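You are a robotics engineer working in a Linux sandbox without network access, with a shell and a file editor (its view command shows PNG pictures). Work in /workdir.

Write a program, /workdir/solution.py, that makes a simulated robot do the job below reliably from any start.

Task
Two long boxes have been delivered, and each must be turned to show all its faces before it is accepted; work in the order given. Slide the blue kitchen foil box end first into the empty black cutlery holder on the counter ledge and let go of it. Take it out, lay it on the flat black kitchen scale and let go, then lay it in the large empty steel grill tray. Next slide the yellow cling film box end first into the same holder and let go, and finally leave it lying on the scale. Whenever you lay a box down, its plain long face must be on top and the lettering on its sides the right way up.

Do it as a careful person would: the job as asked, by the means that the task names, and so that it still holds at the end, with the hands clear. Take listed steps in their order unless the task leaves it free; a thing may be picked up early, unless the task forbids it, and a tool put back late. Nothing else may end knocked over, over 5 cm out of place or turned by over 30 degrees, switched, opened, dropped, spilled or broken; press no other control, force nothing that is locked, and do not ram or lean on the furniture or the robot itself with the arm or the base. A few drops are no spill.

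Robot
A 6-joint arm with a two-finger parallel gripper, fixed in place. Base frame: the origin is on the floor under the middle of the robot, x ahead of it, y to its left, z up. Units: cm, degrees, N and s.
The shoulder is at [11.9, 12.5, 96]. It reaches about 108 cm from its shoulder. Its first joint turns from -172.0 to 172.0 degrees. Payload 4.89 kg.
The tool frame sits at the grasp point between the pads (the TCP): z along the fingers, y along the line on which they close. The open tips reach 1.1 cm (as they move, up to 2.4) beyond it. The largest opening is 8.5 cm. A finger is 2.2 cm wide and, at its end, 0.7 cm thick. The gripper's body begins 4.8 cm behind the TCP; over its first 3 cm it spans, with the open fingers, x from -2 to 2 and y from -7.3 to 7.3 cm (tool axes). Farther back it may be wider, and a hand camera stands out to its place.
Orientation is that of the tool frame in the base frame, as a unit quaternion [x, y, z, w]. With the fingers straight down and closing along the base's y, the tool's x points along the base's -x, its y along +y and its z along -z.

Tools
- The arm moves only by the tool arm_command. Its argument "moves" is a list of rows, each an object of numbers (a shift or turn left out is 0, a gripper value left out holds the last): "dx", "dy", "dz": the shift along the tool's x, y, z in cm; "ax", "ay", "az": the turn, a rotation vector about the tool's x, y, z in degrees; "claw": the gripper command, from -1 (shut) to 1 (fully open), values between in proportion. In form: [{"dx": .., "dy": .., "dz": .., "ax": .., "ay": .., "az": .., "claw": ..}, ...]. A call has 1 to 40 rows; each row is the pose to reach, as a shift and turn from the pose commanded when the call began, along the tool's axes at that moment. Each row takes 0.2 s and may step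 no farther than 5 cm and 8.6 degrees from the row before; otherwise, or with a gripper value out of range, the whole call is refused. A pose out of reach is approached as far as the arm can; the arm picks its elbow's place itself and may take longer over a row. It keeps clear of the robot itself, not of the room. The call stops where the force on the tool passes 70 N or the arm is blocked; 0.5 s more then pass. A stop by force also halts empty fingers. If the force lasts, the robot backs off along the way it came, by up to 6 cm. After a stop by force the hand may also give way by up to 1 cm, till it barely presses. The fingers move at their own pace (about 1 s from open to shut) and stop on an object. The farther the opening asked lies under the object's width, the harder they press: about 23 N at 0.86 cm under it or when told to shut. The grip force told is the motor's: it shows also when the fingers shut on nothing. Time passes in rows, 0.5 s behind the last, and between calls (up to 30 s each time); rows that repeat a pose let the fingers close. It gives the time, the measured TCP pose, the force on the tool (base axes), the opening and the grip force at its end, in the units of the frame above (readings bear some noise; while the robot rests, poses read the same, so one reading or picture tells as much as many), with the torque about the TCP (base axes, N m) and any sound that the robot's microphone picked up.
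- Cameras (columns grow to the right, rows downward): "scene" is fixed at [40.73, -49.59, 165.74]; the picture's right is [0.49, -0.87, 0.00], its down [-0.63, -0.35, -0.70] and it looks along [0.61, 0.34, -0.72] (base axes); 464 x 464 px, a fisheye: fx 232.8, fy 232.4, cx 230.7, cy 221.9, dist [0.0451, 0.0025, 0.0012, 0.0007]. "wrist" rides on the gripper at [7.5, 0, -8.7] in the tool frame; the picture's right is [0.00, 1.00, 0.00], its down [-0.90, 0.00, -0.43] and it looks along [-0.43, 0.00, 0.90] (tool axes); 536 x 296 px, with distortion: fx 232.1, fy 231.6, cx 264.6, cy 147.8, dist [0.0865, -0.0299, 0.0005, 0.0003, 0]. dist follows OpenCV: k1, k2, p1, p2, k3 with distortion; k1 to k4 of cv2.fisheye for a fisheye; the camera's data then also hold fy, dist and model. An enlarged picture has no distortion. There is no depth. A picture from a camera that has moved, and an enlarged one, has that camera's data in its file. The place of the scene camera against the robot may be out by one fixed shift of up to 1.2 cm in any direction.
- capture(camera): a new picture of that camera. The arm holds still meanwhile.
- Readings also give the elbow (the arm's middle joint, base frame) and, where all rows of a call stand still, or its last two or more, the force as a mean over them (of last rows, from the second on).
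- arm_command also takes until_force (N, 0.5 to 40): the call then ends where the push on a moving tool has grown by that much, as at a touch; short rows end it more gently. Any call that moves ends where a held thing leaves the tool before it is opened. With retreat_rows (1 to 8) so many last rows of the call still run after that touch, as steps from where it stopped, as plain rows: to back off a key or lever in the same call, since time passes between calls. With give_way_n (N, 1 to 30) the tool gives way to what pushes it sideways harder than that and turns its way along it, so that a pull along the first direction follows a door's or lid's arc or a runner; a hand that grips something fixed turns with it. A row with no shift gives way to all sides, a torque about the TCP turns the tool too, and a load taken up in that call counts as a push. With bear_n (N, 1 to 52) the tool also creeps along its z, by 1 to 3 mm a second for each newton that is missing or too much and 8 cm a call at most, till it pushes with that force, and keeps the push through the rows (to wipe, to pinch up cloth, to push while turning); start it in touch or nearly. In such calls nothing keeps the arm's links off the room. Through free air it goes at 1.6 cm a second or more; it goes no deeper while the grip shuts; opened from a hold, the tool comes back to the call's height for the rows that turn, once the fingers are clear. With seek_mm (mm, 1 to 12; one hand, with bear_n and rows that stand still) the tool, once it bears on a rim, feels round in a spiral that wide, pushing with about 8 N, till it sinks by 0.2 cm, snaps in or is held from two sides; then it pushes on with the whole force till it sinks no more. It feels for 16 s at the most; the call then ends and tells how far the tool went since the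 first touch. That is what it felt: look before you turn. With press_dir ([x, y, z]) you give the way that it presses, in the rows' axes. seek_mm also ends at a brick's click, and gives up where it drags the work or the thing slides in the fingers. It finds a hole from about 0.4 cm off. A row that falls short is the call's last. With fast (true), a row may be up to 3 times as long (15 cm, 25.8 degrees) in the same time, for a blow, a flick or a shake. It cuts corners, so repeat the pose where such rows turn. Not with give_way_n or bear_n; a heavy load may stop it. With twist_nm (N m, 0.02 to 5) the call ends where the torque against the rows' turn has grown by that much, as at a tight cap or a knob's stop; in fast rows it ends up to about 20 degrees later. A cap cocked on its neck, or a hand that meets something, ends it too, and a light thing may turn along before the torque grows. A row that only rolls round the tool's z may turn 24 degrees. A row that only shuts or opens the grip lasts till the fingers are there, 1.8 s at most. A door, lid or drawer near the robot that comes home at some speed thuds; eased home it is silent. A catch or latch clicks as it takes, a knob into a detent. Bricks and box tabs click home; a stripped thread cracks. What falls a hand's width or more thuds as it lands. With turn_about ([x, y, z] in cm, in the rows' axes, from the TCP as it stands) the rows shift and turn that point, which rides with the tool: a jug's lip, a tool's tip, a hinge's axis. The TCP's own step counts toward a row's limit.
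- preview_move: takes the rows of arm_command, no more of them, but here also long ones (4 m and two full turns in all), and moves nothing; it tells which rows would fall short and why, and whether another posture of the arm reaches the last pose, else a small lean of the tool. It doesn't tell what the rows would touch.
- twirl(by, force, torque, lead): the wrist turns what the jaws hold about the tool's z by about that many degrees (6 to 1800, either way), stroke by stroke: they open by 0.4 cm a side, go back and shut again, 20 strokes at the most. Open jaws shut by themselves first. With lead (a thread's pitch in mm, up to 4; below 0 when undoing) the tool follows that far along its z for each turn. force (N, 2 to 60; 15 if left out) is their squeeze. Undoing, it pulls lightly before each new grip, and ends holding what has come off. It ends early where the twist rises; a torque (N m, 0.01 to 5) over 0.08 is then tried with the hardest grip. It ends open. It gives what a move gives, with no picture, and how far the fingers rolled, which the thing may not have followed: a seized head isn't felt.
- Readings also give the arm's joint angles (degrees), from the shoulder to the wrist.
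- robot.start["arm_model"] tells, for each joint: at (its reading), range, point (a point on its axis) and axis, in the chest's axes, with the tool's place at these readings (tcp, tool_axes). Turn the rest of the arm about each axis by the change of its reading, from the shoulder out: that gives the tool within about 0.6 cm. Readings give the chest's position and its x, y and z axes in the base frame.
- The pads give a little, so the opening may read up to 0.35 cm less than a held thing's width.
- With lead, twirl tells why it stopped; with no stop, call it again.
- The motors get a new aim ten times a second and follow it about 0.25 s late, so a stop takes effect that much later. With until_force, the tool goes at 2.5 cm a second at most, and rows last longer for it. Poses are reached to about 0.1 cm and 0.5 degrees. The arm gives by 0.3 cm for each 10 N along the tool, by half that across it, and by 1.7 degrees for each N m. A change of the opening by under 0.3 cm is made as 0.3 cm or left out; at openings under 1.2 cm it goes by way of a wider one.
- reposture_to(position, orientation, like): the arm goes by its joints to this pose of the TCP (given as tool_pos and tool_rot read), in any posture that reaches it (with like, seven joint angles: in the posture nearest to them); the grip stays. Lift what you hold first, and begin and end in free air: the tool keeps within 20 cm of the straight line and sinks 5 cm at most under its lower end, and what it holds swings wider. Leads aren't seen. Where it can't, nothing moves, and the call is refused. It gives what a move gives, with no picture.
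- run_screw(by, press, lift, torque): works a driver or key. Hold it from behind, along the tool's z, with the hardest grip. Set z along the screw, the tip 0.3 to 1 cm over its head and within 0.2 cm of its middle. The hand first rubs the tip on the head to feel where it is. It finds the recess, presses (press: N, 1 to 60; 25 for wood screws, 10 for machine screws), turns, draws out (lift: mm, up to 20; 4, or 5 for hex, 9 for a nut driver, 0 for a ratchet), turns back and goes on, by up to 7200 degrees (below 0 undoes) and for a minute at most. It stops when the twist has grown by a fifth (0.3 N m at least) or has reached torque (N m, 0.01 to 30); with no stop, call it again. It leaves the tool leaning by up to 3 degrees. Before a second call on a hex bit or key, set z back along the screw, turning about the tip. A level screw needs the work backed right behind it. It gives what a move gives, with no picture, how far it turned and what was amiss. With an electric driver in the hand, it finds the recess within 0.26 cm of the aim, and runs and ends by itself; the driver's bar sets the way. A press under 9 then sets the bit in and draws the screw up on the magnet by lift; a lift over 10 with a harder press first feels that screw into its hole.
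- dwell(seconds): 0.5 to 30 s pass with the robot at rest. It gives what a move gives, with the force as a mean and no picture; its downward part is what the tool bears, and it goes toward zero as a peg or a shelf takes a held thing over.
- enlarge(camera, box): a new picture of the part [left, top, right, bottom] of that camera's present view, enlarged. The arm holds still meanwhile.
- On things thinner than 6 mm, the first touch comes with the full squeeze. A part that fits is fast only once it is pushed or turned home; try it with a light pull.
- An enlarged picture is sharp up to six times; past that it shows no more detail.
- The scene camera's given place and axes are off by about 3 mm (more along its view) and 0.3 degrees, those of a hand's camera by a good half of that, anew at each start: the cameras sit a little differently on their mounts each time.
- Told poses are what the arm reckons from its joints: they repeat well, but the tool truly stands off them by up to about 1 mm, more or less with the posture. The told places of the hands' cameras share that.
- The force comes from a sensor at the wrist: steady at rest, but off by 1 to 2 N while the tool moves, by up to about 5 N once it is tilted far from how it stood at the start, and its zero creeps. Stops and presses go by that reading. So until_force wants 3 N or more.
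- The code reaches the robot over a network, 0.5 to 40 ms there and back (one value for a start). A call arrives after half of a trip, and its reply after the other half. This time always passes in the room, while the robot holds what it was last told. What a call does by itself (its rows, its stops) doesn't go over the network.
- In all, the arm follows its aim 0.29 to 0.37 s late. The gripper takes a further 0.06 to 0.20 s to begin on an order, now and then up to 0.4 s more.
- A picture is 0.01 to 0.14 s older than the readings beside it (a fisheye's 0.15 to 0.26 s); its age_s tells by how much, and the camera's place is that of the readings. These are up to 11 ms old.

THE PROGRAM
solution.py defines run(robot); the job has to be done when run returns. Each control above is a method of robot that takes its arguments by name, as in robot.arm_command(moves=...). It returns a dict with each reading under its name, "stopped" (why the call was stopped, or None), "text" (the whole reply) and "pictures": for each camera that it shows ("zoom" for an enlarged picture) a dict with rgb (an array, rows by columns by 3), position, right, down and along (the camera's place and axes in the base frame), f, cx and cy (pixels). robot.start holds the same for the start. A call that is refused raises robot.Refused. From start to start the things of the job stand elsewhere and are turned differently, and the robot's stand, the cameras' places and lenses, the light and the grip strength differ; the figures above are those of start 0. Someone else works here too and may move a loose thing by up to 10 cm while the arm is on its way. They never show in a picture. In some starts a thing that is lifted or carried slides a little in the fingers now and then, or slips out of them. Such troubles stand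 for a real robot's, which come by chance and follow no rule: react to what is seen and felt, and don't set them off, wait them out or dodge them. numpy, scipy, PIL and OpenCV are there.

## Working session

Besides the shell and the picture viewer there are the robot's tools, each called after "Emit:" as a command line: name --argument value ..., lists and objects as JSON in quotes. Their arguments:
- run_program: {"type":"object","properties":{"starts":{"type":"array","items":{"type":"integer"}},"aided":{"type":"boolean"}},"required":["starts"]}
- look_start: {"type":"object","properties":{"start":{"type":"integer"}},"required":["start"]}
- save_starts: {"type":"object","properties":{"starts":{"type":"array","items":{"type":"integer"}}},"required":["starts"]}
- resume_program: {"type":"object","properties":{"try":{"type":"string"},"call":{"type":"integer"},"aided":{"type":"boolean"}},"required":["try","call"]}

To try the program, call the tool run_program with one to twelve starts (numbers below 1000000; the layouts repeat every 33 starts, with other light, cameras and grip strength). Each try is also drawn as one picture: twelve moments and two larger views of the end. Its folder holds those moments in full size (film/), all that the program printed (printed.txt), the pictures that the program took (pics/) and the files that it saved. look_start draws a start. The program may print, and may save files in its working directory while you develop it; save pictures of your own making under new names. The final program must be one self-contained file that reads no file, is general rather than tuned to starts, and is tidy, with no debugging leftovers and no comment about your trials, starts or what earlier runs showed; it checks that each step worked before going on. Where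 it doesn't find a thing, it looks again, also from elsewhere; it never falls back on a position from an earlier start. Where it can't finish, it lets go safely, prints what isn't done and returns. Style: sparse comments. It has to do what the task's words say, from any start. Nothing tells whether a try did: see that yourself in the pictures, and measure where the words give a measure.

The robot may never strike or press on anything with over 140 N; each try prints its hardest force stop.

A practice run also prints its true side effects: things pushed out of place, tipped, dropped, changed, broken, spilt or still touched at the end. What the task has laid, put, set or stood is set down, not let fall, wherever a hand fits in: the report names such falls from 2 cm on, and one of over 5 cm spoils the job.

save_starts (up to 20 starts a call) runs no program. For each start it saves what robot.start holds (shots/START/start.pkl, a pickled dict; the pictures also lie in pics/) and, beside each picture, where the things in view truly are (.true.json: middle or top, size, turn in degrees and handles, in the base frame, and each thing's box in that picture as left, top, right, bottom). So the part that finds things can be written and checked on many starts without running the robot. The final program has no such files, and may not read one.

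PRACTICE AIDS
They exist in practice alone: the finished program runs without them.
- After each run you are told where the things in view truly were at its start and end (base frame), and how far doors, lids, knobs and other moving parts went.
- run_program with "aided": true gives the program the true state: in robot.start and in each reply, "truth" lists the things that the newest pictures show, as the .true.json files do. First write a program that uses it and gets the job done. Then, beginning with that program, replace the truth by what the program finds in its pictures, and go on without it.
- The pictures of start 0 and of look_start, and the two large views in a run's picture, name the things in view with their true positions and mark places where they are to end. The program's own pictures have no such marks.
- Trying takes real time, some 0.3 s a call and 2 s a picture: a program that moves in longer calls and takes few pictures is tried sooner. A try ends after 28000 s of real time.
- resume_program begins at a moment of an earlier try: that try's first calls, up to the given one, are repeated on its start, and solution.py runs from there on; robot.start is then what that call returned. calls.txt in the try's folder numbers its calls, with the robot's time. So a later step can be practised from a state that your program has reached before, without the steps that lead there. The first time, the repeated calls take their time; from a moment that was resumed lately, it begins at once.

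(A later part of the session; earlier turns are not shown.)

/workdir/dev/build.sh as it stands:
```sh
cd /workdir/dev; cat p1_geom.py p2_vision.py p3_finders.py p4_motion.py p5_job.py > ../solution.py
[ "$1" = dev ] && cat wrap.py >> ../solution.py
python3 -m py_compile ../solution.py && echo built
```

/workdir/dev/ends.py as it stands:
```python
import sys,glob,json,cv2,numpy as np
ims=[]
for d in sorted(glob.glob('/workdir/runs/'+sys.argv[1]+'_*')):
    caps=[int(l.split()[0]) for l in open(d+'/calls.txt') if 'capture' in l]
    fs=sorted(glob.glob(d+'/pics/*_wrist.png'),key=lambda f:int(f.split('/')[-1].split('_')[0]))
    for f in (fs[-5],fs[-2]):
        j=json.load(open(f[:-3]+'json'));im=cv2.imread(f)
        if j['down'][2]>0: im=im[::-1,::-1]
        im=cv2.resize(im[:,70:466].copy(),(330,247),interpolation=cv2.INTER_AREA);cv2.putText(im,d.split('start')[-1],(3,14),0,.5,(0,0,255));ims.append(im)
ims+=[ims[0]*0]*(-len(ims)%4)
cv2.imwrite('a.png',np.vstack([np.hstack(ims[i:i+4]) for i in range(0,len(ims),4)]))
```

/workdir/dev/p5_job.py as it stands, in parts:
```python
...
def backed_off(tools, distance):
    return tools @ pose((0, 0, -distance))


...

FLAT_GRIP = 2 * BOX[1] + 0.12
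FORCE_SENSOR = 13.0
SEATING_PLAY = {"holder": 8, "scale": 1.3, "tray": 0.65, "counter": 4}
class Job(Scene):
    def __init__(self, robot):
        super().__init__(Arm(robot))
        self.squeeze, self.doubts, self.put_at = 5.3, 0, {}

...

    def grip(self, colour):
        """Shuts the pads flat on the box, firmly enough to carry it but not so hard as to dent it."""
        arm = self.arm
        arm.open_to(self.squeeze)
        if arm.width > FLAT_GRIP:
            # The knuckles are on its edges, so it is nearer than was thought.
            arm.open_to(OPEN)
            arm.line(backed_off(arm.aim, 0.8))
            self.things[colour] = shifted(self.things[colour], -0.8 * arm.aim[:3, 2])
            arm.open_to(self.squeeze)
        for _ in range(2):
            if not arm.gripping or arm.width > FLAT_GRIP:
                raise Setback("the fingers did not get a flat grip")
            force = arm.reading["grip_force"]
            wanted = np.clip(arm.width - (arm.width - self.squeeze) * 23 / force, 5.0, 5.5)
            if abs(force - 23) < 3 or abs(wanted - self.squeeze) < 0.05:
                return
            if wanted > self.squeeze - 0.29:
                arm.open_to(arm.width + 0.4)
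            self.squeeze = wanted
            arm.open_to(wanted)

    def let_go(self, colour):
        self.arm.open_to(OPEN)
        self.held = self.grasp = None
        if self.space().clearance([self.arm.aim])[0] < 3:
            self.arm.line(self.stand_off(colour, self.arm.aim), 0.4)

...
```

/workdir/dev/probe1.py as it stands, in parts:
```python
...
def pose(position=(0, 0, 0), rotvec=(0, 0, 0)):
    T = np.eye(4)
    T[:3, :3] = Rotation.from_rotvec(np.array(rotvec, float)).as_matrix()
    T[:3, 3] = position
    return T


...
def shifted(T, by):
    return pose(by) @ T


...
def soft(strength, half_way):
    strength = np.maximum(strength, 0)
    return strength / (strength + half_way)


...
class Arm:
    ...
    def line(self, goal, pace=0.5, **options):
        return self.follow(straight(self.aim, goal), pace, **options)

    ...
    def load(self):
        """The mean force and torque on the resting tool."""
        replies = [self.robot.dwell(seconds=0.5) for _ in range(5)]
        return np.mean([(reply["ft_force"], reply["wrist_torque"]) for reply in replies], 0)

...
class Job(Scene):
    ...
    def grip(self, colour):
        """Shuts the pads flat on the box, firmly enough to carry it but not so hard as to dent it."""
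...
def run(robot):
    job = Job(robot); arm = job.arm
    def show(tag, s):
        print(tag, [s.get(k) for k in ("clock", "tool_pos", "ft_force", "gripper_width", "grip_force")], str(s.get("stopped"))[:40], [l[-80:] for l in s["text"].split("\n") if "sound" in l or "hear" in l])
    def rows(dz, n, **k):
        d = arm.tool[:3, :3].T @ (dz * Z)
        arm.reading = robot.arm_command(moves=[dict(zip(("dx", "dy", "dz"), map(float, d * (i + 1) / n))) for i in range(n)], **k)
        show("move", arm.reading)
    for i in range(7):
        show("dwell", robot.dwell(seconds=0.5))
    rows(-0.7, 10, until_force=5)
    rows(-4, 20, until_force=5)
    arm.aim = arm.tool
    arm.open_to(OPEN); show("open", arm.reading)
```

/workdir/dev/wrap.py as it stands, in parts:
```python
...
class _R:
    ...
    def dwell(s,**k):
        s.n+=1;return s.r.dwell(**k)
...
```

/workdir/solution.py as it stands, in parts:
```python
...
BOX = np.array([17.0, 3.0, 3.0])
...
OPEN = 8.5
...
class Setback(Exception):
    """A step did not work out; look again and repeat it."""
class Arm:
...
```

View /workdir/dev/a.png

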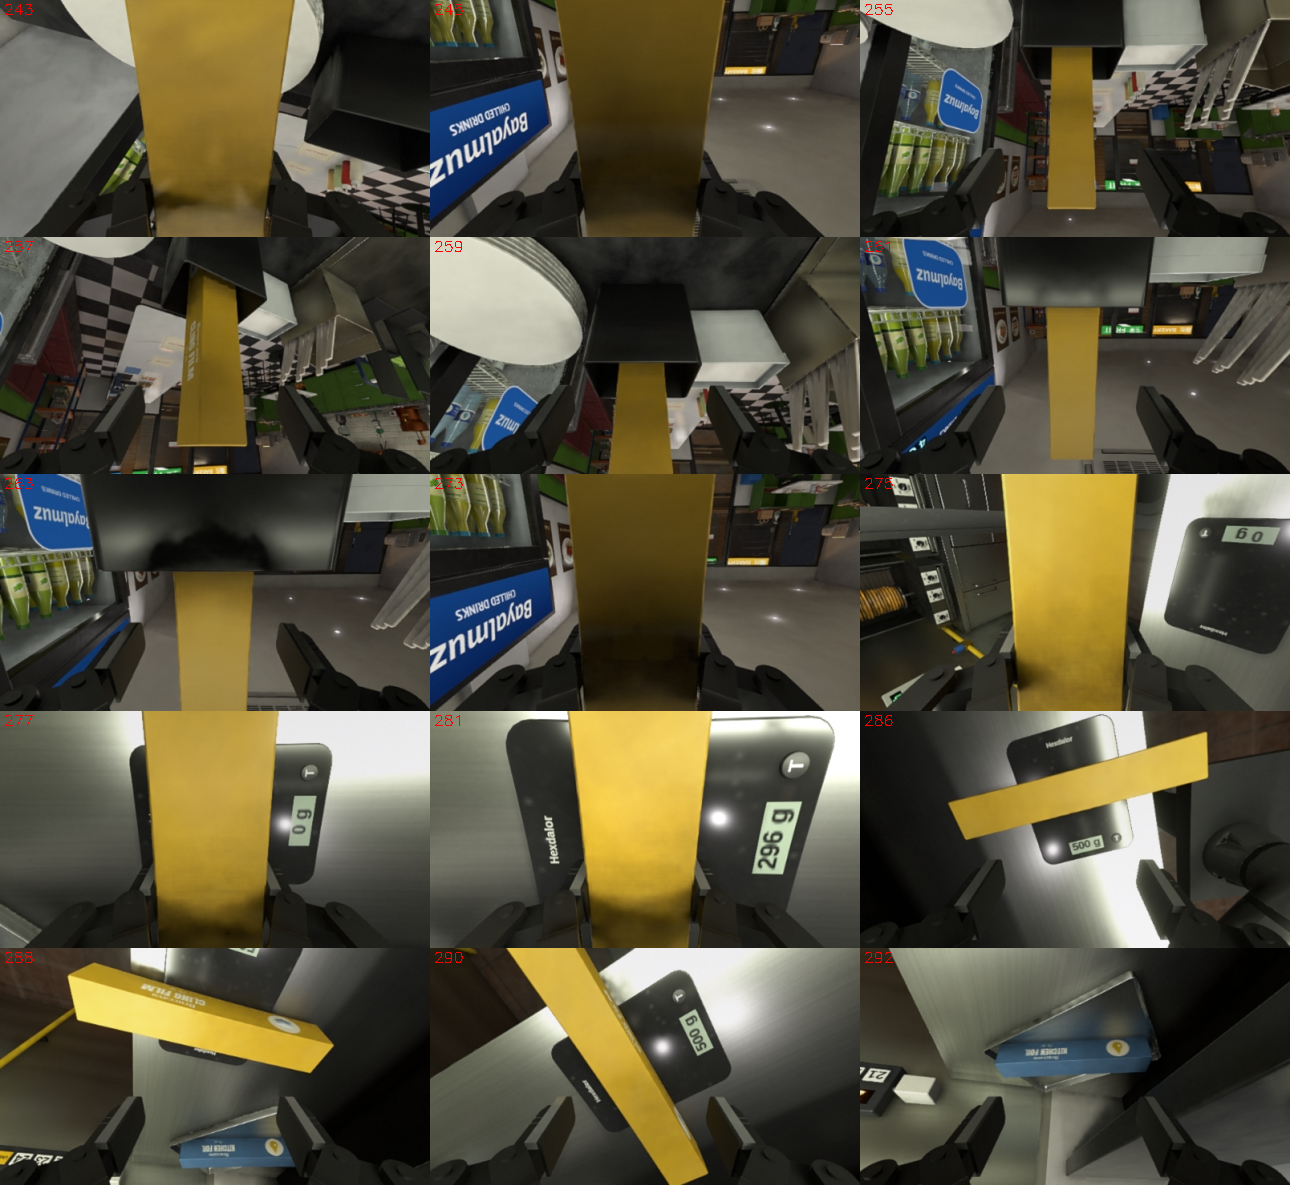

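```bash
cd /workdir; python3 - <<'E'
s=open('dev/probe1.py').read()
s=s.replace("    for i in range(7):\n        show(\"dwell\", robot.dwell(seconds=0.5))\n","")
s+='''    arm.line(shifted(arm.aim, (93.74 - arm.aim[2, 3]) * Z), 0.1, until_force=6); show("down", arm.reading)
    inner = arm.open_to
    def logged(w):
        inner(w); show("ask %.2f" % w, arm.reading)
    arm.open_to = logged
    job.things["yellow"] = pose()
    job.grip("yellow")
    arm.line(shifted(arm.aim, 1.5 * Z), 0.3); show("lift", arm.reading)
    for i in range(3):
        show("dwell", robot.dwell(seconds=1.5))
'''
open('solution.py','w').write(s)
E
grep -h "^  grip" runs/01[678]*/trace.txt | awk '{printf "%s/%s/%s ", $2,$3,$4}' | fold -w 220
```

```text
5.48/5.85/22.8 5.48/5.85/22.1 5.48/5.85/21.1 5.22/5.6/23.4 5.22/5.64/20.7 5.22/5.64/21.3 5.22/5.68/22.3 5.22/5.68/21.2 5.00/5.88/24.4 5.00/5.88/21.0 5.00/5.88/21.9 5.00/5.88/21.4 5.00/5.88/21.5 5.30/5.81/22.5 5.30/5.81/2
4.2 5.30/5.81/24.5 5.30/5.77/23.4 5.30/5.77/23.8 5.30/5.83/22.6 5.30/5.89/22.8 5.30/5.89/22.8 5.30/5.8/21.2 5.15/5.68/23.1 5.15/5.68/20.5 5.15/5.63/20.1 5.30/5.75/24.1 5.30/5.75/23.4 5.30/5.75/23.4 5.30/5.88/24.6 5.30/5.
84/24.3 5.30/5.87/24.6 5.30/5.87/25.2 5.30/5.87/24.4 5.07/5.68/25.5 5.00/5.54/24.6 5.30/5.8/20.2 5.09/5.6/20.4 5.00/5.6/25.9 5.11/5.64/25.6 5.11/5.68/25.7 5.11/5.64/25.7 5.11/5.64/25.1 5.17/5.68/20.7 5.30/5.88/20.6 5.30/
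5.88/20.8 5.21/5.88/21.2 5.21/5.88/21.0 5.21/5.88/21.2 5.21/5.88/21.7 5.00/5.88/25.1 5.00/5.88/22.2 5.00/5.88/21.6 5.00/5.88/21.7 5.00/5.88/21.6 5.39/5.91/18.6 5.27/5.89/24.7 5.27/5.89/24.5 5.27/5.89/25.0 5.27/5.91/24.4 
5.30/5.84/25.6 5.30/5.84/25.0 5.30/5.84/22.4 5.30/5.89/25.7 5.30/5.84/24.7 5.00/5.8/20.9 5.00/5.8/18.8 5.00/5.76/19.1 5.00/5.88/19.0 5.00/5.88/19.8 5.30/5.81/20.2 5.30/5.81/20.4 5.30/5.81/20.1 5.22/5.68/20.7 5.22/5.72/20
.5 5.22/5.68/20.2 5.30/5.88/24.9 5.30/5.88/24.3 5.30/5.88/24.2 5.30/5.88/24.2 5.30/5.88/24.5 5.00/5.88/16.3 5.00/5.88/16.5 5.00/5.88/17.0 5.00/5.88/16.5 5.00/5.88/16.8 5.00/5.88/16.2 5.30/5.75/23.1 5.30/5.8/22.6 5.30/5.8
/22.2 5.30/5.8/22.5 5.30/5.8/23.1 5.30/5.8/21.7 5.30/5.75/22.4 5.30/5.8/21.8 5.30/5.75/22.0 5.30/5.8/21.9 5.30/5.75/22.3 5.30/5.75/21.9 5.30/5.8/21.6 5.30/5.8/22.1 5.30/5.75/21.7 5.01/5.68/21.8 5.01/5.68/15.5 5.01/5.68/1
4.9 5.01/5.64/14.9 5.01/5.84/21.2 5.01/5.84/20.6 5.01/6.04/25.1 5.30/5.81/25.8 5.30/5.81/24.9 5.30/5.81/25.1 5.30/5.81/25.0 5.30/5.68/23.3 5.30/5.68/24.6 5.20/5.84/25.5 5.19/5.84/25.5 5.19/5.84/25.9 5.19/5.79/20.4 5.10/5
.73/23.9 5.10/5.73/20.1 5.36/5.72/20.8 5.36/5.72/20.6 5.36/5.72/20.7 5.36/5.72/20.4 5.36/5.72/20.2 5.36/5.72/24.0 5.00/5.89/23.6 5.00/5.92/21.6 5.00/5.89/20.5 5.00/5.92/20.6 5.00/5.89/20.9 5.30/5.85/25.8 5.43/5.85/23.9 5
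.43/5.85/25.6 5.43/5.88/24.1 5.43/5.88/24.0 5.09/5.9/16.8 5.00/5.87/17.2 5.00/6.01/19.5 5.00/5.9/17.7 5.00/5.9/17.4 5.00/5.9/17.7 5.00/5.9/17.8 5.30/5.8/22.7 5.30/5.8/22.2 5.30/5.8/22.9 5.30/5.84/23.7 5.30/5.8/22.4 5.00/
5.87/23.5 5.00/5.87/20.6 5.00/5.87/20.9 5.00/5.87/20.5 5.00/5.87/20.5 5.00/5.87/20.5 5.00/5.87/20.8 5.00/5.87/20.1 5.23/5.71/21.3 5.23/5.71/21.5 5.23/5.68/21.2 5.23/5.71/20.8 5.23/5.71/21.4 5.19/5.87/21.0 5.19/5.87/22.7 
5.19/5.87/21.0 5.19/5.87/20.3 5.19/5.87/20.9 5.19/5.87/23.2 5.19/5.87/23.2 5.25/5.92/18.3 5.24/5.88/22.4 5.24/5.88/22.5 5.24/5.88/22.8 5.24/5.92/23.0 5.11/5.77/20.1 5.00/5.64/22.2 5.00/5.64/17.9 5.00/5.59/17.4 5.00/5.59/
17.7 5.00/5.59/18.1 5.00/5.89/21.2 5.00/5.89/18.3 5.00/5.89/18.2 5.00/5.89/18.3 5.00/5.92/18.7 5.30/5.75/23.3 5.30/5.75/23.3 5.30/5.75/22.9 5.30/5.75/23.9 5.30/5.75/23.4 5.30/5.8/22.1 5.30/5.87/24.0 5.30/5.8/24.5 5.30/5.
8/24.1 5.30/5.87/24.3 5.49/5.98/23.4 5.20/5.88/24.9 5.20/5.88/24.8 5.20/5.88/24.7 5.20/5.88/24.6 5.20/5.88/24.7 5.30/5.88/23.4 5.30/5.92/25.5 5.27/5.75/18.2 5.27/5.88/25.9 5.27/5.84/23.0 5.27/5.88/25.9 5.10/5.87/24.3 5.1
0/5.87/21.7 5.10/5.87/22.6 5.10/5.87/25.1 5.10/5.87/24.7 
```

Emit:
resume_program --try "021_start1026" --call 200

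```text
start 1026: the program ran to its end; ended at 423 s after 13 calls; force stops 0; side effects: cling box is still touched; picture: runs/024_start1026/film.png
truly, at the start (base frame, cm): kitchen foil box middle [32.0, 12.3, 93.0], turned 93.0 degrees; cutlery holder middle [80.7, 18.5, 122.5], turned 96.0 degrees; kitchen scale pan top [42.4, -22.7, 91.8], turned -174.0 degrees; grill tray middle [64.7, -60.5, 91.2], turned -129.0 degrees; cling film box middle [56.7, 15.2, 93.0], turned -154.0 degrees
truly, at the end (base frame, cm): kitchen foil box middle [64.4, -60.5, 93.4], turned -156.0 degrees; cutlery holder middle [80.7, 18.5, 122.5], turned 96.0 degrees; kitchen scale pan top [42.4, -22.7, 91.8], turned -174.0 degrees; grill tray middle [64.7, -60.5, 91.2], turned -129.0 degrees; cling film box middle [41.9, 12.1, 94.5], turned -55.0 degrees; top wrapping bench drawer middle [41.6, 5.2, 70.8], slid to 0.0 (shut 0.0, open 35.2); kitchen scale middle [42.2, -20.9, 90.9], turned -174.0 degrees; dinner plate middle [80.3, -2.6, 115.8], turned -48.0 degrees
truly, parts that move: top wrapping bench drawer slides from 0 (shut) to 352 (open) mm: 0 at the start, 0 to 0 on the way, 0 at the end
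move [401.3, [42.64, 11.0, 100.07], [0.2, -0.9, -5.1], 5.56, 21.7] None []
move [404.7, [42.63, 11.05, 97.57], [0.4, -0.7, -3.5], 5.56, 21.2] stopped in row 15: the force on the tool []
open [407.1, [42.63, 11.05, 97.57], [0.2, -0.7, -0.6], 8.53, 0.0] None []
down [410.3, [42.65, 11.04, 93.74], [0.1, -1.5, -0.2], 8.53, 0.1] None []
ask 5.30 [412.9, [42.65, 11.03, 93.75], [-0.3, -1.4, -0.2], 5.61, 11.3] None []
ask 5.00 [415.1, [42.64, 11.03, 93.77], [-0.9, -2.0, -0.3], 5.52, 21.3] None []
lift [416.7, [42.68, 11.05, 95.24], [0.0, -0.9, -5.4], 5.52, 21.1] None []
dwell [418.7, [42.68, 11.05, 95.23], [-0.1, -1.2, -5.7], 5.52, 21.9] None []
dwell [420.7, [42.68, 11.05, 95.23], [0.0, -1.0, -5.5], 5.52, 21.0] None []
dwell [422.8, [42.68, 11.05, 95.23], [-0.1, -1.2, -5.4], 5.52, 21.7] None []
```

```bash
cd /workdir; cp solution.py dev/probe2.py; cp dev/final_v1.py solution.py
```

```text
(no output)
```

```bash
cd /workdir; for f in runs/01[678]*/trace.txt; do echo $f | cut -d/ -f2 | tr '\n' ' '; grep -h "^  grip\|^DONE blue tray" $f | awk '{if($1=="DONE")printf "| "; else printf "%s/%s/%s ", $2,$3,$4}'; echo; done | grep -E "/5\.[56]" > /tmp/soft.txt; cat /tmp/soft.txt
timeout 40 python3 - <<'E'
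import pickle,itertools
for l in open('/tmp/soft.txt'):
    r=l.split()[0]
    L=pickle.load(open(f'/workdir/runs/{r}/log.pkl','rb'))['log']
    print(r,[(k[0],[e['width'] for e in g]) for k,g in itertools.groupby(L,key=lambda e:e['held']) if k])
E
grep -il "broken" -r runs/*/printed.txt | head
```

```text
016_start73 5.22/5.6/23.4 5.22/5.64/20.7 5.22/5.64/21.3 | 5.22/5.68/22.3 5.22/5.68/21.2 | 
016_start82 5.30/5.83/22.6 5.30/5.89/22.8 5.30/5.89/22.8 | 5.30/5.8/21.2 5.15/5.68/23.1 5.15/5.68/20.5 5.15/5.63/20.1 | 
016_start85 5.30/5.87/24.6 5.30/5.87/25.2 5.30/5.87/24.4 | 5.07/5.68/25.5 5.00/5.54/24.6 | 
016_start86 5.30/5.8/20.2 5.09/5.6/20.4 5.00/5.6/25.9 | 5.11/5.64/25.6 5.11/5.68/25.7 5.11/5.64/25.7 5.11/5.64/25.1 5.17/5.68/20.7 | 
017_start102 5.30/5.81/20.2 5.30/5.81/20.4 5.30/5.81/20.1 | 5.22/5.68/20.7 5.22/5.72/20.5 5.22/5.68/20.2 | 
017_start119 5.01/5.68/21.8 5.01/5.68/15.5 5.01/5.68/14.9 5.01/5.64/14.9 | 5.01/5.84/21.2 5.01/5.84/20.6 5.01/6.04/25.1 | 
017_start120 5.30/5.81/25.8 5.30/5.81/24.9 5.30/5.81/25.1 5.30/5.81/25.0 | 5.30/5.68/23.3 5.30/5.68/24.6 | 
018_start138 5.23/5.71/21.3 5.23/5.71/21.5 5.23/5.68/21.2 | 5.23/5.71/20.8 5.23/5.71/21.4 | 
018_start144 5.11/5.77/20.1 5.00/5.64/22.2 5.00/5.64/17.9 | 5.00/5.59/17.4 5.00/5.59/17.7 5.00/5.59/18.1 | 
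016_start73 [('b', [5.6, 5.6, 5.6, 5.6]), ('b', [5.64, 5.64, 5.64, 5.64]), ('b', [5.64, 5.64, 5.64, 5.64, 5.64]), ('y', [5.68, 5.64, 5.64, 5.64]), ('y', [5.68, 5.68, 5.64, 5.64])]
016_start82 [('b', [5.83, 5.83, 5.83, 5.83]), ('b', [5.83, 5.83, 5.83, 5.83]), ('b', [5.89, 5.89, 5.83, 5.83, 5.83, 5.83, 5.83]), ('y', [5.68, 5.63, 5.63, 5.63]), ('y', [5.63, 5.63, 5.63, 5.63]), ('y', [5.63, 5.63, 5.63, 5.63, 5.63])]
016_start85 [('b', [5.87, 5.84, 5.84, 5.84]), ('b', [5.87, 5.87, 5.87, 5.87]), ('b', [5.87, 5.87, 5.87, 5.87, 5.87]), ('y', [5.68, 5.68, 5.68, 5.68]), ('y', [5.54, 5.54, 5.54, 5.54])]
016_start86 [('b', [5.8, 5.8, 5.8, 5.8]), ('b', [5.6, 5.6, 5.6, 5.6]), ('b', [5.6, 5.52, 5.52, 5.52, 5.52, 5.52]), ('y', [5.64]), ('y', [5.68, 5.64]), ('y', [5.64]), ('y', [5.64, 5.64, 5.64, 5.64]), ('y', [5.68, 5.68, 5.68, 5.68])]
017_start102 [('b', [5.81, 5.81, 5.81, 5.81]), ('b', [5.81, 5.81, 5.81, 5.81]), ('b', [5.81, 5.81, 5.81, 5.81, 5.81, 5.81]), ('y', [5.68, 5.68]), ('y', [5.72, 5.68, 5.68, 5.68]), ('y', [5.68, 5.68, 5.68, 5.68])]
017_start119 [('b', [5.68]), ('b', [5.68, 5.68, 5.68, 5.68]), ('b', [5.64, 5.64, 5.64, 5.64]), ('b', [5.64, 5.64, 5.64, 5.64, 5.64, 5.64]), ('y', [5.84, 5.84]), ('y', [5.84, 5.84, 5.84, 5.84]), ('y', [6.04, 5.76, 5.72, 5.72, 5.72])]
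017_start120 [('b', [5.81, 5.81, 5.81]), ('b', [5.81, 5.81, 5.81, 5.81]), ('b', [5.81, 5.81, 5.81, 5.81]), ('b', [5.81, 5.81, 5.81, 5.81, 5.81]), ('y', [5.68, 5.68, 5.68, 5.68]), ('y', [5.68, 5.68, 5.68, 5.68])]
018_start138 [('b', [5.71, 5.68, 5.68, 5.68]), ('b', [5.68, 5.68, 5.68, 5.68]), ('b', [5.68, 5.68, 5.68, 5.68, 5.68]), ('y', [5.71, 5.71, 5.68, 5.68]), ('y', [5.71, 5.71, 5.71, 5.71])]
018_start144 [('b', [5.77, 5.72, 5.72, 5.72]), ('b', [5.64, 5.64, 5.64, 5.64]), ('b', [5.64, 5.64, 5.64, 5.64, 5.64, 5.64, 5.64, 5.64]), ('y', [5.59, 5.59, 5.59, 5.59]), ('y', [5.59, 5.59, 5.59, 5.59])]
```

```bash
cd /workdir/dev; cp p5_job.py p5_job_v1.py; python3 - <<'E'
s=open('p5_job.py').read()
def sub(a,b):
    global s
    assert s.count(a)==1,a
    s=s.replace(a,b)
sub("FLAT_GRIP = 2 * BOX[1] + 0.12\n","NEARLY_SHUT, FLAT_GRIP, GIVING = 2 * BOX[1] + np.array([0.35, 0.12, -0.28])\n")
sub("self.squeeze, self.doubts, self.put_at = 5.3, 0, {}","self.squeeze, self.doubts, self.put_at = {\"blue\": 5.4, \"yellow\": 5.4}, 0, {}")
a=s.index("    def grip(self, colour):"); b=s.index("    def let_go(self, colour):")
s=s[:a]+'''    def close_gently(self, colour):
        self.arm.open_to(NEARLY_SHUT)
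        self.arm.open_to(self.squeeze[colour])

    def grip(self, colour):
        """Shuts the pads flat on the box, firmly enough to carry it, and more lightly where the carton gives."""
        arm = self.arm
        self.close_gently(colour)
        if arm.width > FLAT_GRIP:
            # The knuckles are on its edges, so it is nearer than was thought.
            arm.open_to(OPEN)
            arm.line(backed_off(arm.aim, 0.8))
            self.things[colour] = shifted(self.things[colour], -0.8 * arm.aim[:3, 2])
            self.close_gently(colour)
        for _ in range(2):
            if not arm.gripping or arm.width > FLAT_GRIP:
                raise Setback("the fingers did not get a flat grip")
            asked, force, firm = self.squeeze[colour], arm.reading["grip_force"], 22 if arm.width > GIVING else 19
            wanted = np.clip(arm.width - (arm.width - asked) * firm / force, 5.0, 5.55)
            if abs(force - firm) < 3 or abs(wanted - asked) < 0.05:
                return
            if wanted > asked - 0.29:
                arm.open_to(arm.width + 0.4)
            self.squeeze[colour] = wanted
            arm.open_to(wanted)

'''+s[b:]
sub('''        for _ in range(2):
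            if not arm.gripping or arm.width > FLAT_GRIP:
                raise Setback("the fingers did not get a flat grip")
            asked, force, firm = self.squeeze[colour], arm.reading["grip_force"], 22 if arm.width > GIVING else 19
''','''        for _ in range(2):
            asked, force, firm = self.squeeze[colour], arm.reading["grip_force"], 22 if arm.width > GIVING else 19
            if force < 2.5 or not asked + 0.1 < arm.width < FLAT_GRIP:
                break
''')
sub('''            if abs(force - firm) < 3 or abs(wanted - asked) < 0.05:
                return
''','''            if abs(force - firm) < 3 or abs(wanted - asked) < 0.05:
                break
''')
sub('''            self.squeeze[colour] = wanted
            arm.open_to(wanted)
''','''            self.squeeze[colour] = wanted
            arm.open_to(wanted)
        if not arm.gripping or arm.width > FLAT_GRIP:
            raise Setback("the fingers did not get a flat grip")
''')
open('p5_job.py','w').write(s)
E
bash build.sh; cp ../solution.py final_v2.py; diff final_v1.py final_v2.py; python3 -c "
import sys; sys.path.insert(0,'/workdir'); import solution as S, numpy as np
class A:
    def __init__(s,g,w): s.g,s.w=g,w; s.log=[]; s.reading={}
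    def open_to(s,a): s.width=max(a,s.w); s.reading['grip_force']=max(s.w-a-.07,0)*s.g; s.log.append((round(a,2),round(s.reading['grip_force'],1)))
    gripping=S.Arm.gripping
for g,w in ((20,5.88),(28,5.88),(48,5.88),(70,5.88),(20,5.64),(48,5.6)):
    j=S.Job.__new__(S.Job); j.arm=A(g,w); j.squeeze={'blue':5.4}; j.grip('blue'); print(g,w,[tuple(map(float,x)) for x in j.arm.log])
"
cd ../runs; for d in 019_* 021_*; do echo -n "$d $(tail -1 $d/calls.txt | cut -d' ' -f2)s $(date -r $d/solution.py +%H:%M) $(date -r $d/film.png +%H:%M); "; done
```

```text
built
1141c1141
< FLAT_GRIP = 2 * BOX[1] + 0.12
---
> NEARLY_SHUT, FLAT_GRIP, GIVING = 2 * BOX[1] + np.array([0.35, 0.12, -0.28])
1149c1149
<         self.squeeze, self.doubts, self.put_at = 5.3, 0, {}
---
>         self.squeeze, self.doubts, self.put_at = {"blue": 5.4, "yellow": 5.4}, 0, {}
1188a1189,1192
>     def close_gently(self, colour):
>         self.arm.open_to(NEARLY_SHUT)
>         self.arm.open_to(self.squeeze[colour])
> 
1190c1194
<         """Shuts the pads flat on the box, firmly enough to carry it but not so hard as to dent it."""
---
>         """Shuts the pads flat on the box, firmly enough to carry it, and more lightly where the carton gives."""
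1192c1196
<         arm.open_to(self.squeeze)
---
>         self.close_gently(colour)
1198c1202
<             arm.open_to(self.squeeze)
---
>             self.close_gently(colour)
1200,1206c1204,1210
<             if not arm.gripping or arm.width > FLAT_GRIP:
<                 raise Setback("the fingers did not get a flat grip")
<             force = arm.reading["grip_force"]
<             wanted = np.clip(arm.width - (arm.width - self.squeeze) * 23 / force, 5.0, 5.5)
<             if abs(force - 23) < 3 or abs(wanted - self.squeeze) < 0.05:
<                 return
<             if wanted > self.squeeze - 0.29:
---
>             asked, force, firm = self.squeeze[colour], arm.reading["grip_force"], 22 if arm.width > GIVING else 19
>             if force < 2.5 or not asked + 0.1 < arm.width < FLAT_GRIP:
>                 break
>             wanted = np.clip(arm.width - (arm.width - asked) * firm / force, 5.0, 5.55)
>             if abs(force - firm) < 3 or abs(wanted - asked) < 0.05:
>                 break
>             if wanted > asked - 0.29:
1208c1212
<             self.squeeze = wanted
---
>             self.squeeze[colour] = wanted
1209a1214,1215
>         if not arm.gripping or arm.width > FLAT_GRIP:
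>             raise Setback("the fingers did not get a flat grip")
20 5.88 [(6.35, 0.0), (5.4, 8.2), (5.0, 16.2)]
28 5.88 [(6.35, 0.0), (5.4, 11.5), (5.0, 22.7)]
48 5.88 [(6.35, 0.0), (5.4, 19.7)]
70 5.88 [(6.35, 0.0), (5.4, 28.7), (6.28, 0.0), (5.51, 20.9)]
20 5.64 [(6.35, 0.0), (5.4, 3.4), (5.0, 11.4)]
48 5.6 [(6.35, 0.0), (5.4, 6.2), (5.0, 25.4), (6.0, 0.0), (5.15, 18.1)]
019_start1001 459.1s 01:19 00:00; 019_start1002 504.1s 01:19 00:00; 019_start1003 534.5s 01:19 00:00; 019_start1004 502.3s 01:20 00:00; 019_start1005 522.1s 01:20 00:00; 019_start1006 489.1s 01:19 00:00; 019_start1007 474.4s 01:19 00:00; 019_start1008 535.2s 01:20 00:00; 019_start1009 471.8s 01:19 00:00; 019_start1010 503.4s 01:20 00:00; 019_start1011 585.7s 01:19 00:00; 019_start1012 702.6s 01:19 00:00; 021_start1023 494.1s 03:16 00:00; 021_start1024 496.0s 03:16 00:00; 021_start1025 514.5s 03:17 00:00; 021_start1026 579.0s 03:16 00:00; 021_start1028 454.1s 03:17 00:00; 021_start1029 460.2s 03:17 00:00; 021_start1030 459.7s 03:17 00:00; 021_start1031 448.3s 03:17 00:00; 021_start1032 515.8s 03:17 00:00; 021_start1033 568.6s 03:16 00:00; 
```

```bash
cd /workdir/dev; python3 - <<'E'
s=open('p5_job.py').read()
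a='''            if force < 2.5 or not asked + 0.1 < arm.width < FLAT_GRIP:
                break
'''
assert s.count(a)==1
s=s.replace(a,'''            if force < 2.5 or not asked + 0.1 < arm.width < FLAT_GRIP:
                self.squeeze[colour] = min(asked, 5.3)
                break
''')
open('p5_job.py','w').write(s)
E
bash build.sh; cp ../solution.py final_v2.py; md5sum ../solution.py
```

```text
built
6c416b9d8a6a7a4846e9f8c28e454dd3  ../solution.py
```

Emit:
run_program --starts '[1026,1034,1035,1036,1037,1038,1039,1040,1041,1042,1043]'

```text
start 1026: the program ran to its end; ended at 534 s after 276 calls; force stops 0; side effects: none; picture: runs/025_start1026/film.png
truly, at the start (base frame, cm): kitchen foil box middle [32.0, 12.3, 93.0], turned 93.0 degrees; cutlery holder middle [80.7, 18.5, 122.5], turned 96.0 degrees; kitchen scale pan top [42.4, -22.7, 91.8], turned -174.0 degrees; grill tray middle [64.7, -60.5, 91.2], turned -129.0 degrees; cling film box middle [56.7, 15.2, 93.0], turned -154.0 degrees
truly, at the end (base frame, cm): kitchen foil box middle [64.3, -60.7, 93.4], turned -156.0 degrees; cutlery holder middle [80.7, 18.5, 122.5], turned 96.0 degrees; grill tray middle [64.7, -60.5, 91.2], turned -129.0 degrees; cling film box middle [42.1, -22.8, 94.8], turned 6.0 degrees; dinner plate middle [82.6, -27.1, 115.8], turned -25.0 degrees; dinner plate middle [82.6, -27.0, 116.7], turned 68.0 degrees; dinner plate middle [82.7, -27.0, 117.6], turned -128.0 degrees; dinner plate middle [82.6, -26.9, 118.6], turned -136.0 degrees; dinner plate middle [82.6, -27.0, 119.5], turned -79.0 degrees; dinner plate middle [82.7, -27.1, 120.4], turned -54.0 degrees; kitchen scale middle [42.2, -20.9, 90.9], turned -174.0 degrees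; dinner plate middle [80.3, -2.6, 115.8], turned -48.0 degrees; dinner plate middle [80.2, -2.6, 117.7], turned -132.0 degrees; dinner plate middle [80.3, -2.5, 116.7], turned 89.0 degrees; dinner plate middle [80.2, -2.6, 118.6], turned -131.0 degrees; dinner plate middle [80.2, -2.6, 119.5], turned -101.0 degrees
truly, parts that move: kitchen scale tare button slides from 0 (shut) to 2 (open) mm: -0 at the start, -0 to -0 on the way, -0 at the end; top wrapping bench drawer slides from 0 (shut) to 352 (open) mm: 0 at the start, 0 to 0 on the way, 0 at the end

start 1034: the program ran to its end; ended at 481 s after 243 calls; force stops 0; side effects: none; picture: runs/025_start1034/film.png
truly, at the start (base frame, cm): kitchen foil box middle [37.5, 18.7, 93.0], turned 112.0 degrees; cutlery holder middle [68.7, 30.6, 122.5], turned 100.0 degrees; kitchen scale pan top [46.2, -15.3, 91.8], turned -175.0 degrees; grill tray middle [62.2, -62.4, 91.2], turned -9.0 degrees; cling film box middle [54.8, 20.0, 93.0], turned 102.0 degrees
truly, at the end (base frame, cm): kitchen foil box middle [61.8, -61.5, 93.4], turned 18.0 degrees; cutlery holder middle [68.7, 30.6, 122.5], turned 100.0 degrees; kitchen scale pan top [46.2, -15.3, 91.8], turned -175.0 degrees; grill tray middle [62.2, -62.4, 91.2], turned -9.0 degrees; cling film box middle [45.8, -15.6, 94.8], turned 5.0 degrees; dinner plate middle [83.7, -25.4, 120.4], turned -55.0 degrees; dinner plate middle [83.6, -25.3, 119.5], turned -79.0 degrees; dinner plate middle [83.6, -25.2, 118.6], turned -137.0 degrees; dinner plate middle [83.7, -25.3, 117.6], turned -129.0 degrees; dinner plate middle [83.6, -25.3, 116.7], turned 67.0 degrees; dinner plate middle [83.6, -25.4, 115.8], turned -26.0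 degrees; kitchen scale middle [46.0, -13.5, 90.9], turned -175.0 degrees
truly, parts that move: kitchen scale tare button slides from 0 (shut) to 2 (open) mm: -0 at the start, -0 to -0 on the way, -0 at the end; top wrapping bench drawer slides from 0 (shut) to 352 (open) mm: 0 at the start, 0 to 0 on the way, 0 at the end; right pizza warmer door slides from 0 (shut) to 350 (open) mm: 0 at the start, 0 to 0 on the way, 0 at the end; order bar 21 key slides from 0 (shut) to 3 (open) mm: -0 at the start, -0 to -0 on the way, -0 at the end
blue box to the holder: the blue box has moved

start 1035: the program ran to its end; ended at 669 s after 338 calls; force stops 0; side effects: none; picture: runs/025_start1035/film.png
truly, at the start (base frame, cm): kitchen foil box middle [37.3, 18.0, 93.0], turned -90.0 degrees; cutlery holder middle [68.0, 28.2, 122.5], turned -83.0 degrees; kitchen scale pan top [46.1, -14.0, 91.8], turned -173.0 degrees; grill tray middle [64.0, -46.6, 91.2], turned -150.0 degrees; cling film box middle [60.8, 27.3, 93.0], turned -9.0 degrees
truly, at the end (base frame, cm): kitchen foil box middle [64.1, -46.2, 93.4], turned -178.0 degrees; cutlery holder middle [68.0, 28.2, 122.5], turned -83.0 degrees; kitchen scale pan top [46.1, -14.0, 91.8], turned -173.0 degrees; grill tray middle [64.0, -46.6, 91.2], turned -150.0 degrees; cling film box middle [46.0, -13.9, 94.8], turned 7.0 degrees; dinner plate middle [84.0, -24.0, 120.4], turned -53.0 degrees; dinner plate middle [83.9, -23.9, 119.5], turned -78.0 degrees; dinner plate middle [84.0, -23.8, 118.6], turned -135.0 degrees; dinner plate middle [84.0, -23.9, 117.6], turned -127.0 degrees; dinner plate middle [84.0, -23.9, 116.7], turned 69.0 degrees; dinner plate middle [84.0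, -24.0, 115.8], turned -24.0 degrees; kitchen scale middle [45.9, -12.2, 90.9], turned -173.0 degrees
truly, parts that move: kitchen scale tare button slides from 0 (shut) to 2 (open) mm: -0 at the start, -0 to -0 on the way, -0 at the end; top wrapping bench drawer slides from 0 (shut) to 352 (open) mm: 0 at the start, 0 to 0 on the way, 0 at the end; right pizza warmer door slides from 0 (shut) to 350 (open) mm: 0 at the start, 0 to 0 on the way, 0 at the end
blue box to the holder: the blue box has moved
yellow box to the holder: the box slipped out of the fingers

start 1036: the program ran to its end; ended at 491 s after 235 calls; force stops 0; side effects: none; picture: runs/025_start1036/film.png
truly, at the start (base frame, cm): kitchen foil box middle [38.2, -5.9, 93.0], turned 76.0 degrees; cutlery holder middle [78.8, 8.2, 122.5], turned 149.0 degrees; kitchen scale pan top [45.4, -40.1, 91.8], turned 175.0 degrees; grill tray middle [39.7, -78.6, 91.2], turned 8.0 degrees; cling film box middle [62.9, -3.4, 93.0], turned 117.0 degrees
truly, at the end (base frame, cm): kitchen foil box middle [39.9, -78.6, 93.4], turned -18.0 degrees; cutlery holder middle [78.8, 8.2, 122.5], turned 149.0 degrees; grill tray middle [39.7, -78.6, 91.2], turned 8.0 degrees; cling film box middle [45.4, -40.2, 94.8], turned -6.0 degrees; order bar 21 key middle [10.4, -87.7, 93.8], slid to -0.0 (shut 0.0, open 0.3); order bar 22 key middle [5.2, -87.2, 93.8], slid to -0.0 (shut 0.0, open 0.3)
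truly, parts that move: order bar 21 key slides from 0 (shut) to 3 (open) mm: -0 at the start, -0 to -0 on the way, -0 at the end; order bar 22 key slides from 0 (shut) to 3 (open) mm: -0 at the start, -0 to -0 on the way, -0 at the end; kitchen scale tare button slides from 0 (shut) to 2 (open) mm: -0 at the start, -0 to -0 on the way, -0 at the end; top wrapping bench drawer slides from 0 (shut) to 352 (open) mm: 0 at the start, 0 to 0 on the way, 0 at the end; order bar 23 key slides from 0 (shut) to 3 (open) mm: -0 at the start, -0 to -0 on the way, -0 at the end

start 1037: the program ran to its end; ended at 496 s after 232 calls; force stops 0; side effects: none; picture: runs/025_start1037/film.png
truly, at the start (base frame, cm): kitchen foil box middle [48.3, -10.2, 93.0], turned -106.0 degrees; cutlery holder middle [76.7, -25.0, 122.5], turned 121.0 degrees; kitchen scale pan top [35.7, -47.3, 91.8], turned 138.0 degrees; grill tray middle [10.6, -79.9, 91.2], turned -98.0 degrees; cling film box middle [66.8, -21.5, 93.0], turned 63.0 degrees
truly, at the end (base frame, cm): kitchen foil box middle [10.9, -79.9, 93.4], turned -71.0 degrees; cutlery holder middle [76.7, -25.0, 122.5], turned 121.0 degrees; grill tray middle [10.6, -79.9, 91.2], turned -98.0 degrees; cling film box middle [35.5, -47.3, 94.8], turned 137.0 degrees; dinner plate middle [50.6, -71.9, 120.4], turned -102.0 degrees; dinner plate middle [50.6, -71.8, 119.5], turned -126.0 degrees; dinner plate middle [50.7, -71.8, 118.6], turned 177.0 degrees; dinner plate middle [50.7, -71.8, 117.6], turned -175.0 degrees; dinner plate middle [50.7, -71.8, 116.7], turned 20.0 degrees; dinner plate middle [50.6, -71.8, 115.8], turned -73.0 degrees; kitchen scale middle [36.9, -46.0, 90.9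], turned 138.0 degrees
truly, parts that move: kitchen scale tare button slides from 0 (shut) to 2 (open) mm: -0 at the start, -0 to -0 on the way, -0 at the end; top wrapping bench drawer slides from 0 (shut) to 352 (open) mm: 0 at the start, 0 to 0 on the way, 0 at the end

start 1038: the program ran to its end; ended at 479 s after 241 calls; force stops 0; side effects: none; picture: runs/025_start1038/film.png
truly, at the start (base frame, cm): kitchen foil box middle [36.3, 13.4, 93.0], turned -83.0 degrees; cutlery holder middle [80.6, 20.7, 122.5], turned 96.0 degrees; kitchen scale pan top [46.6, -27.6, 91.8], turned -174.0 degrees; grill tray middle [60.8, -66.3, 91.2], turned 7.0 degrees; cling film box middle [53.7, 8.2, 93.0], turned 62.0 degrees
truly, at the end (base frame, cm): kitchen foil box middle [60.3, -65.8, 93.4], turned -20.0 degrees; cutlery holder middle [80.6, 20.7, 122.5], turned 96.0 degrees; kitchen scale pan top [46.6, -27.6, 91.8], turned -174.0 degrees; grill tray middle [60.8, -66.3, 91.2], turned 7.0 degrees; cling film box middle [46.3, -27.6, 94.8], turned -174.0 degrees; kitchen scale middle [46.4, -25.8, 90.9], turned -174.0 degrees; dinner plate middle [83.0, -24.8, 115.8], turned -25.0 degrees; dinner plate middle [83.0, -24.8, 116.7], turned 68.0 degrees; dinner plate middle [83.0, -24.8, 117.6], turned -127.0 degrees; dinner plate middle [83.0, -24.7, 118.6], turned -135.0 degrees; dinner plate middle [82.9, -24.8, 119.5], turned -78.0 degrees; dinner plate middle [83.0, -24.9, 120.4], turned -54.0 degrees
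truly, parts that move: kitchen scale tare button slides from 0 (shut) to 2 (open) mm: -0 at the start, -0 to -0 on the way, -0 at the end; top wrapping bench drawer slides from 0 (shut) to 352 (open) mm: 0 at the start, 0 to 0 on the way, 0 at the end

start 1039: the program ran to its end; ended at 773 s after 396 calls; force stops 0; side effects: none; picture: runs/025_start1039/film.png
truly, at the start (base frame, cm): kitchen foil box middle [43.0, 8.1, 93.0], turned 97.0 degrees; cutlery holder middle [85.4, 14.7, 122.5], turned 97.0 degrees; kitchen scale pan top [55.2, -26.4, 91.8], turned -173.0 degrees; grill tray middle [75.2, -64.7, 91.2], turned 128.0 degrees; cling film box middle [63.8, 9.7, 93.0], turned -141.0 degrees
truly, at the end (base frame, cm): kitchen foil box middle [75.7, -65.8, 93.4], turned 155.0 degrees; cutlery holder middle [85.4, 14.7, 122.5], turned 97.0 degrees; grill tray middle [75.2, -64.7, 91.2], turned 128.0 degrees; cling film box middle [54.9, -26.6, 94.8], turned -172.0 degrees; kitchen scale middle [55.0, -24.7, 90.9], turned -173.0 degrees
truly, parts that move: kitchen scale tare button slides from 0 (shut) to 2 (open) mm: -0 at the start, -0 to -0 on the way, -0 at the end; top wrapping bench drawer slides from 0 (shut) to 352 (open) mm: 0 at the start, 0 to 0 on the way, 0 at the end; order bar 21 key slides from 0 (shut) to 3 (open) mm: -0 at the start, -0 to -0 on the way, -0 at the end; order bar 22 key slides from 0 (shut) to 3 (open) mm: -0 at the start, -0 to -0 on the way, -0 at the end
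blue box to the tray: the tray was not found
blue box to the tray: the tray was not found
yellow box to the holder: the box slipped out of the fingers
the yellow box sits badly in the fingers and is put back

start 1040: the program ran to its end; ended at 1105 s after 516 calls; force stops 0; side effects: foil box doesn't lie flat; picture: runs/025_start1040/film.png
truly, at the start (base frame, cm): kitchen foil box middle [36.4, 6.4, 93.0], turned 89.0 degrees; cutlery holder middle [83.5, 10.3, 122.5], turned 89.0 degrees; kitchen scale pan top [44.0, -29.5, 91.8], turned 179.0 degrees; grill tray middle [60.9, -67.7, 91.2], turned -108.0 degrees; cling film box middle [56.4, 18.8, 93.0], turned 42.0 degrees
truly, at the end (base frame, cm): kitchen foil box middle [83.5, 10.3, 132.4], turned 180.0 degrees; cutlery holder middle [83.7, 10.2, 122.5], turned 90.0 degrees; kitchen scale pan top [44.0, -29.5, 91.8], turned 179.0 degrees; grill tray middle [60.9, -67.7, 91.2], turned -108.0 degrees; cling film box middle [56.3, 18.8, 93.0], turned 42.0 degrees; small paper napkin middle [88.1, 24.5, 125.4], its own corners [[91.5, 19.1, 125.4], [91.6, 29.9, 125.4], [84.8, 30.0, 125.4], [84.7, 19.2, 125.4]], 100% lying open; wrapped straw middle [79.0, 34.7, 126.3], turned 89.0 degrees; wrapped straw middle [80.3, 34.3, 126.7], turned 89.0 degrees; napkin dispenser middle [88.1, 24.5, 120.7], turned 89.0 degrees; wrapped straw middle [81.6, 34.1, 127.1], turned 89.0 degrees; dinner plate middle [80.7, -10.7, 120.4], turned 128.0 degrees; dinner plate middle [80.7, -10.7, 119.5], turned -107.0 degrees; dinner plate middle [80.7, -10.7, 118.6], turned -138.0 degrees; wrapped straw middle [82.9, 34.6, 126.3], turned 89.0 degrees; wrapped straw middle [84.2, 34.3, 126.7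], turned 89.0 degrees; dinner plate middle [80.7, -10.7, 117.7], turned -139.0 degrees
truly, parts that move: kitchen scale tare button slides from 0 (shut) to 2 (open) mm: -0 at the start, -0 to -0 on the way, -0 at the end; top wrapping bench drawer slides from 0 (shut) to 352 (open) mm: 0 at the start, 0 to 0 on the way, 0 at the end
blue box to the holder: the box slipped out of the fingers
blue box to the scale: the box did not seat at the holder
Giving up: too many setbacks. Not done: blue box to the scale, blue box to the tray, yellow box to the holder, yellow box to the scale

start 1041: the program ran to its end; ended at 576 s after 285 calls; force stops 0; side effects: none; picture: runs/025_start1041/film.png
truly, at the start (base frame, cm): kitchen foil box middle [35.5, 12.5, 93.0], turned 87.0 degrees; cutlery holder middle [69.1, 19.9, 122.5], turned 40.0 degrees; kitchen scale pan top [38.0, -23.3, 91.8], turned -179.0 degrees; grill tray middle [57.2, -61.3, 91.2], turned -173.0 degrees; cling film box middle [52.7, 10.3, 93.0], turned -126.0 degrees
truly, at the end (base frame, cm): kitchen foil box middle [56.8, -61.2, 93.4], turned 160.0 degrees; cutlery holder middle [69.1, 19.9, 122.5], turned 40.0 degrees; grill tray middle [57.2, -61.3, 91.2], turned -173.0 degrees; cling film box middle [36.6, -23.5, 94.8], turned 1.0 degrees; dinner plate middle [80.9, -30.8, 120.4], turned -59.0 degrees; dinner plate middle [80.8, -30.6, 119.5], turned -83.0 degrees; dinner plate middle [80.9, -30.6, 118.6], turned -140.0 degrees; dinner plate middle [80.9, -30.6, 117.6], turned -132.0 degrees; dinner plate middle [80.9, -30.6, 116.7], turned 63.0 degrees; dinner plate middle [80.9, -30.7, 115.8], turned -30.0 degrees; kitchen scale middle [37.9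, -21.5, 90.9], turned -179.0 degrees
truly, parts that move: kitchen scale tare button slides from 0 (shut) to 2 (open) mm: -0 at the start, -0 to -0 on the way, -0 at the end; top wrapping bench drawer slides from 0 (shut) to 352 (open) mm: 0 at the start, 0 to 0 on the way, 0 at the end

start 1042: the program ran to its end; ended at 496 s after 240 calls; force stops 0; side effects: none; picture: runs/025_start1042/film.png
truly, at the start (base frame, cm): kitchen foil box middle [28.8, -28.2, 93.0], turned -128.0 degrees; cutlery holder middle [70.2, -45.1, 122.5], turned -150.0 degrees; kitchen scale pan top [21.1, -57.7, 91.8], turned 135.0 degrees; grill tray middle [0.5, -89.4, 91.2], turned 22.0 degrees; cling film box middle [50.3, -40.1, 93.0], turned -78.0 degrees
truly, at the end (base frame, cm): kitchen foil box middle [-1.4, -83.9, 93.4], turned 22.0 degrees; cutlery holder middle [66.2, -42.0, 122.5], turned -148.0 degrees; kitchen scale pan top [21.1, -57.7, 91.8], turned 135.0 degrees; grill tray middle [0.5, -89.4, 91.2], turned 22.0 degrees; cling film box middle [20.9, -57.6, 94.8], turned 120.0 degrees; kitchen scale middle [22.3, -56.4, 90.9], turned 135.0 degrees; dinner plate middle [36.6, -85.3, 115.8], turned -76.0 degrees; dinner plate middle [36.7, -85.2, 116.7], turned 17.0 degrees; dinner plate middle [36.7, -85.2, 117.6], turned -179.0 degrees; dinner plate middle [36.7, -85.2, 118.6], turned 173.0 degrees; dinner plate middle [36.6, -85.2, 119.5], turned -130.0 degrees; dinner plate middle [36.6, -85.3, 120.4], turned -105.0 degrees; dinner plate middle [54.2, -68.0, 115.8], turned -99.0 degrees; dinner plate middle [54.1, -68.0, 117.7], turned 177.0 degrees; dinner plate middle [54.2, -68.0, 116.7], turned 38.0 degrees; dinner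 plate middle [54.1, -68.0, 118.6], turned 178.0 degrees
truly, parts that move: kitchen scale tare button slides from 0 (shut) to 2 (open) mm: -0 at the start, -0 to -0 on the way, -0 at the end; top wrapping bench drawer slides from 0 (shut) to 352 (open) mm: 0 at the start, 0 to 0 on the way, 0 at the end

start 1043: the program ran to its end; ended at 629 s after 338 calls; force stops 0; side effects: none; picture: runs/025_start1043/film.png
truly, at the start (base frame, cm): kitchen foil box middle [48.3, 16.4, 93.0], turned -42.0 degrees; cutlery holder middle [76.8, 26.9, 122.5], turned 154.0 degrees; kitchen scale pan top [58.8, -20.8, 91.8], turned -175.0 degrees; grill tray middle [74.4, -63.9, 91.2], turned -19.0 degrees; cling film box middle [72.5, 16.5, 93.0], turned 110.0 degrees
truly, at the end (base frame, cm): kitchen foil box middle [74.7, -63.7, 93.4], turned 7.0 degrees; cutlery holder middle [76.8, 26.9, 122.5], turned 154.0 degrees; kitchen scale pan top [58.8, -20.8, 91.8], turned -175.0 degrees; grill tray middle [74.4, -63.9, 91.2], turned -19.0 degrees; cling film box middle [58.8, -20.7, 94.8], turned 5.0 degrees; dinner plate middle [89.9, -26.3, 119.5], turned -79.0 degrees; dinner plate middle [90.1, -26.4, 120.4], turned -55.0 degrees; dinner plate middle [90.0, -26.2, 117.6], turned -128.0 degrees
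truly, parts that move: kitchen scale tare button slides from 0 (shut) to 2 (open) mm: -0 at the start, -0 to -0 on the way, -0 at the end; top wrapping bench drawer slides from 0 (shut) to 352 (open) mm: 0 at the start, 0 to 0 on the way, 0 at the end
blue box to the holder: the box slipped out of the fingers
the yellow box sits badly in the fingers and is put back
yellow box to the holder: the box slipped out of the fingers
```

```bash
cd /workdir/dev; python3 ends.py $(ls ../runs | tail -1 | cut -c1-3)
```

```text
(no output)
```

View /workdir/dev/a.png

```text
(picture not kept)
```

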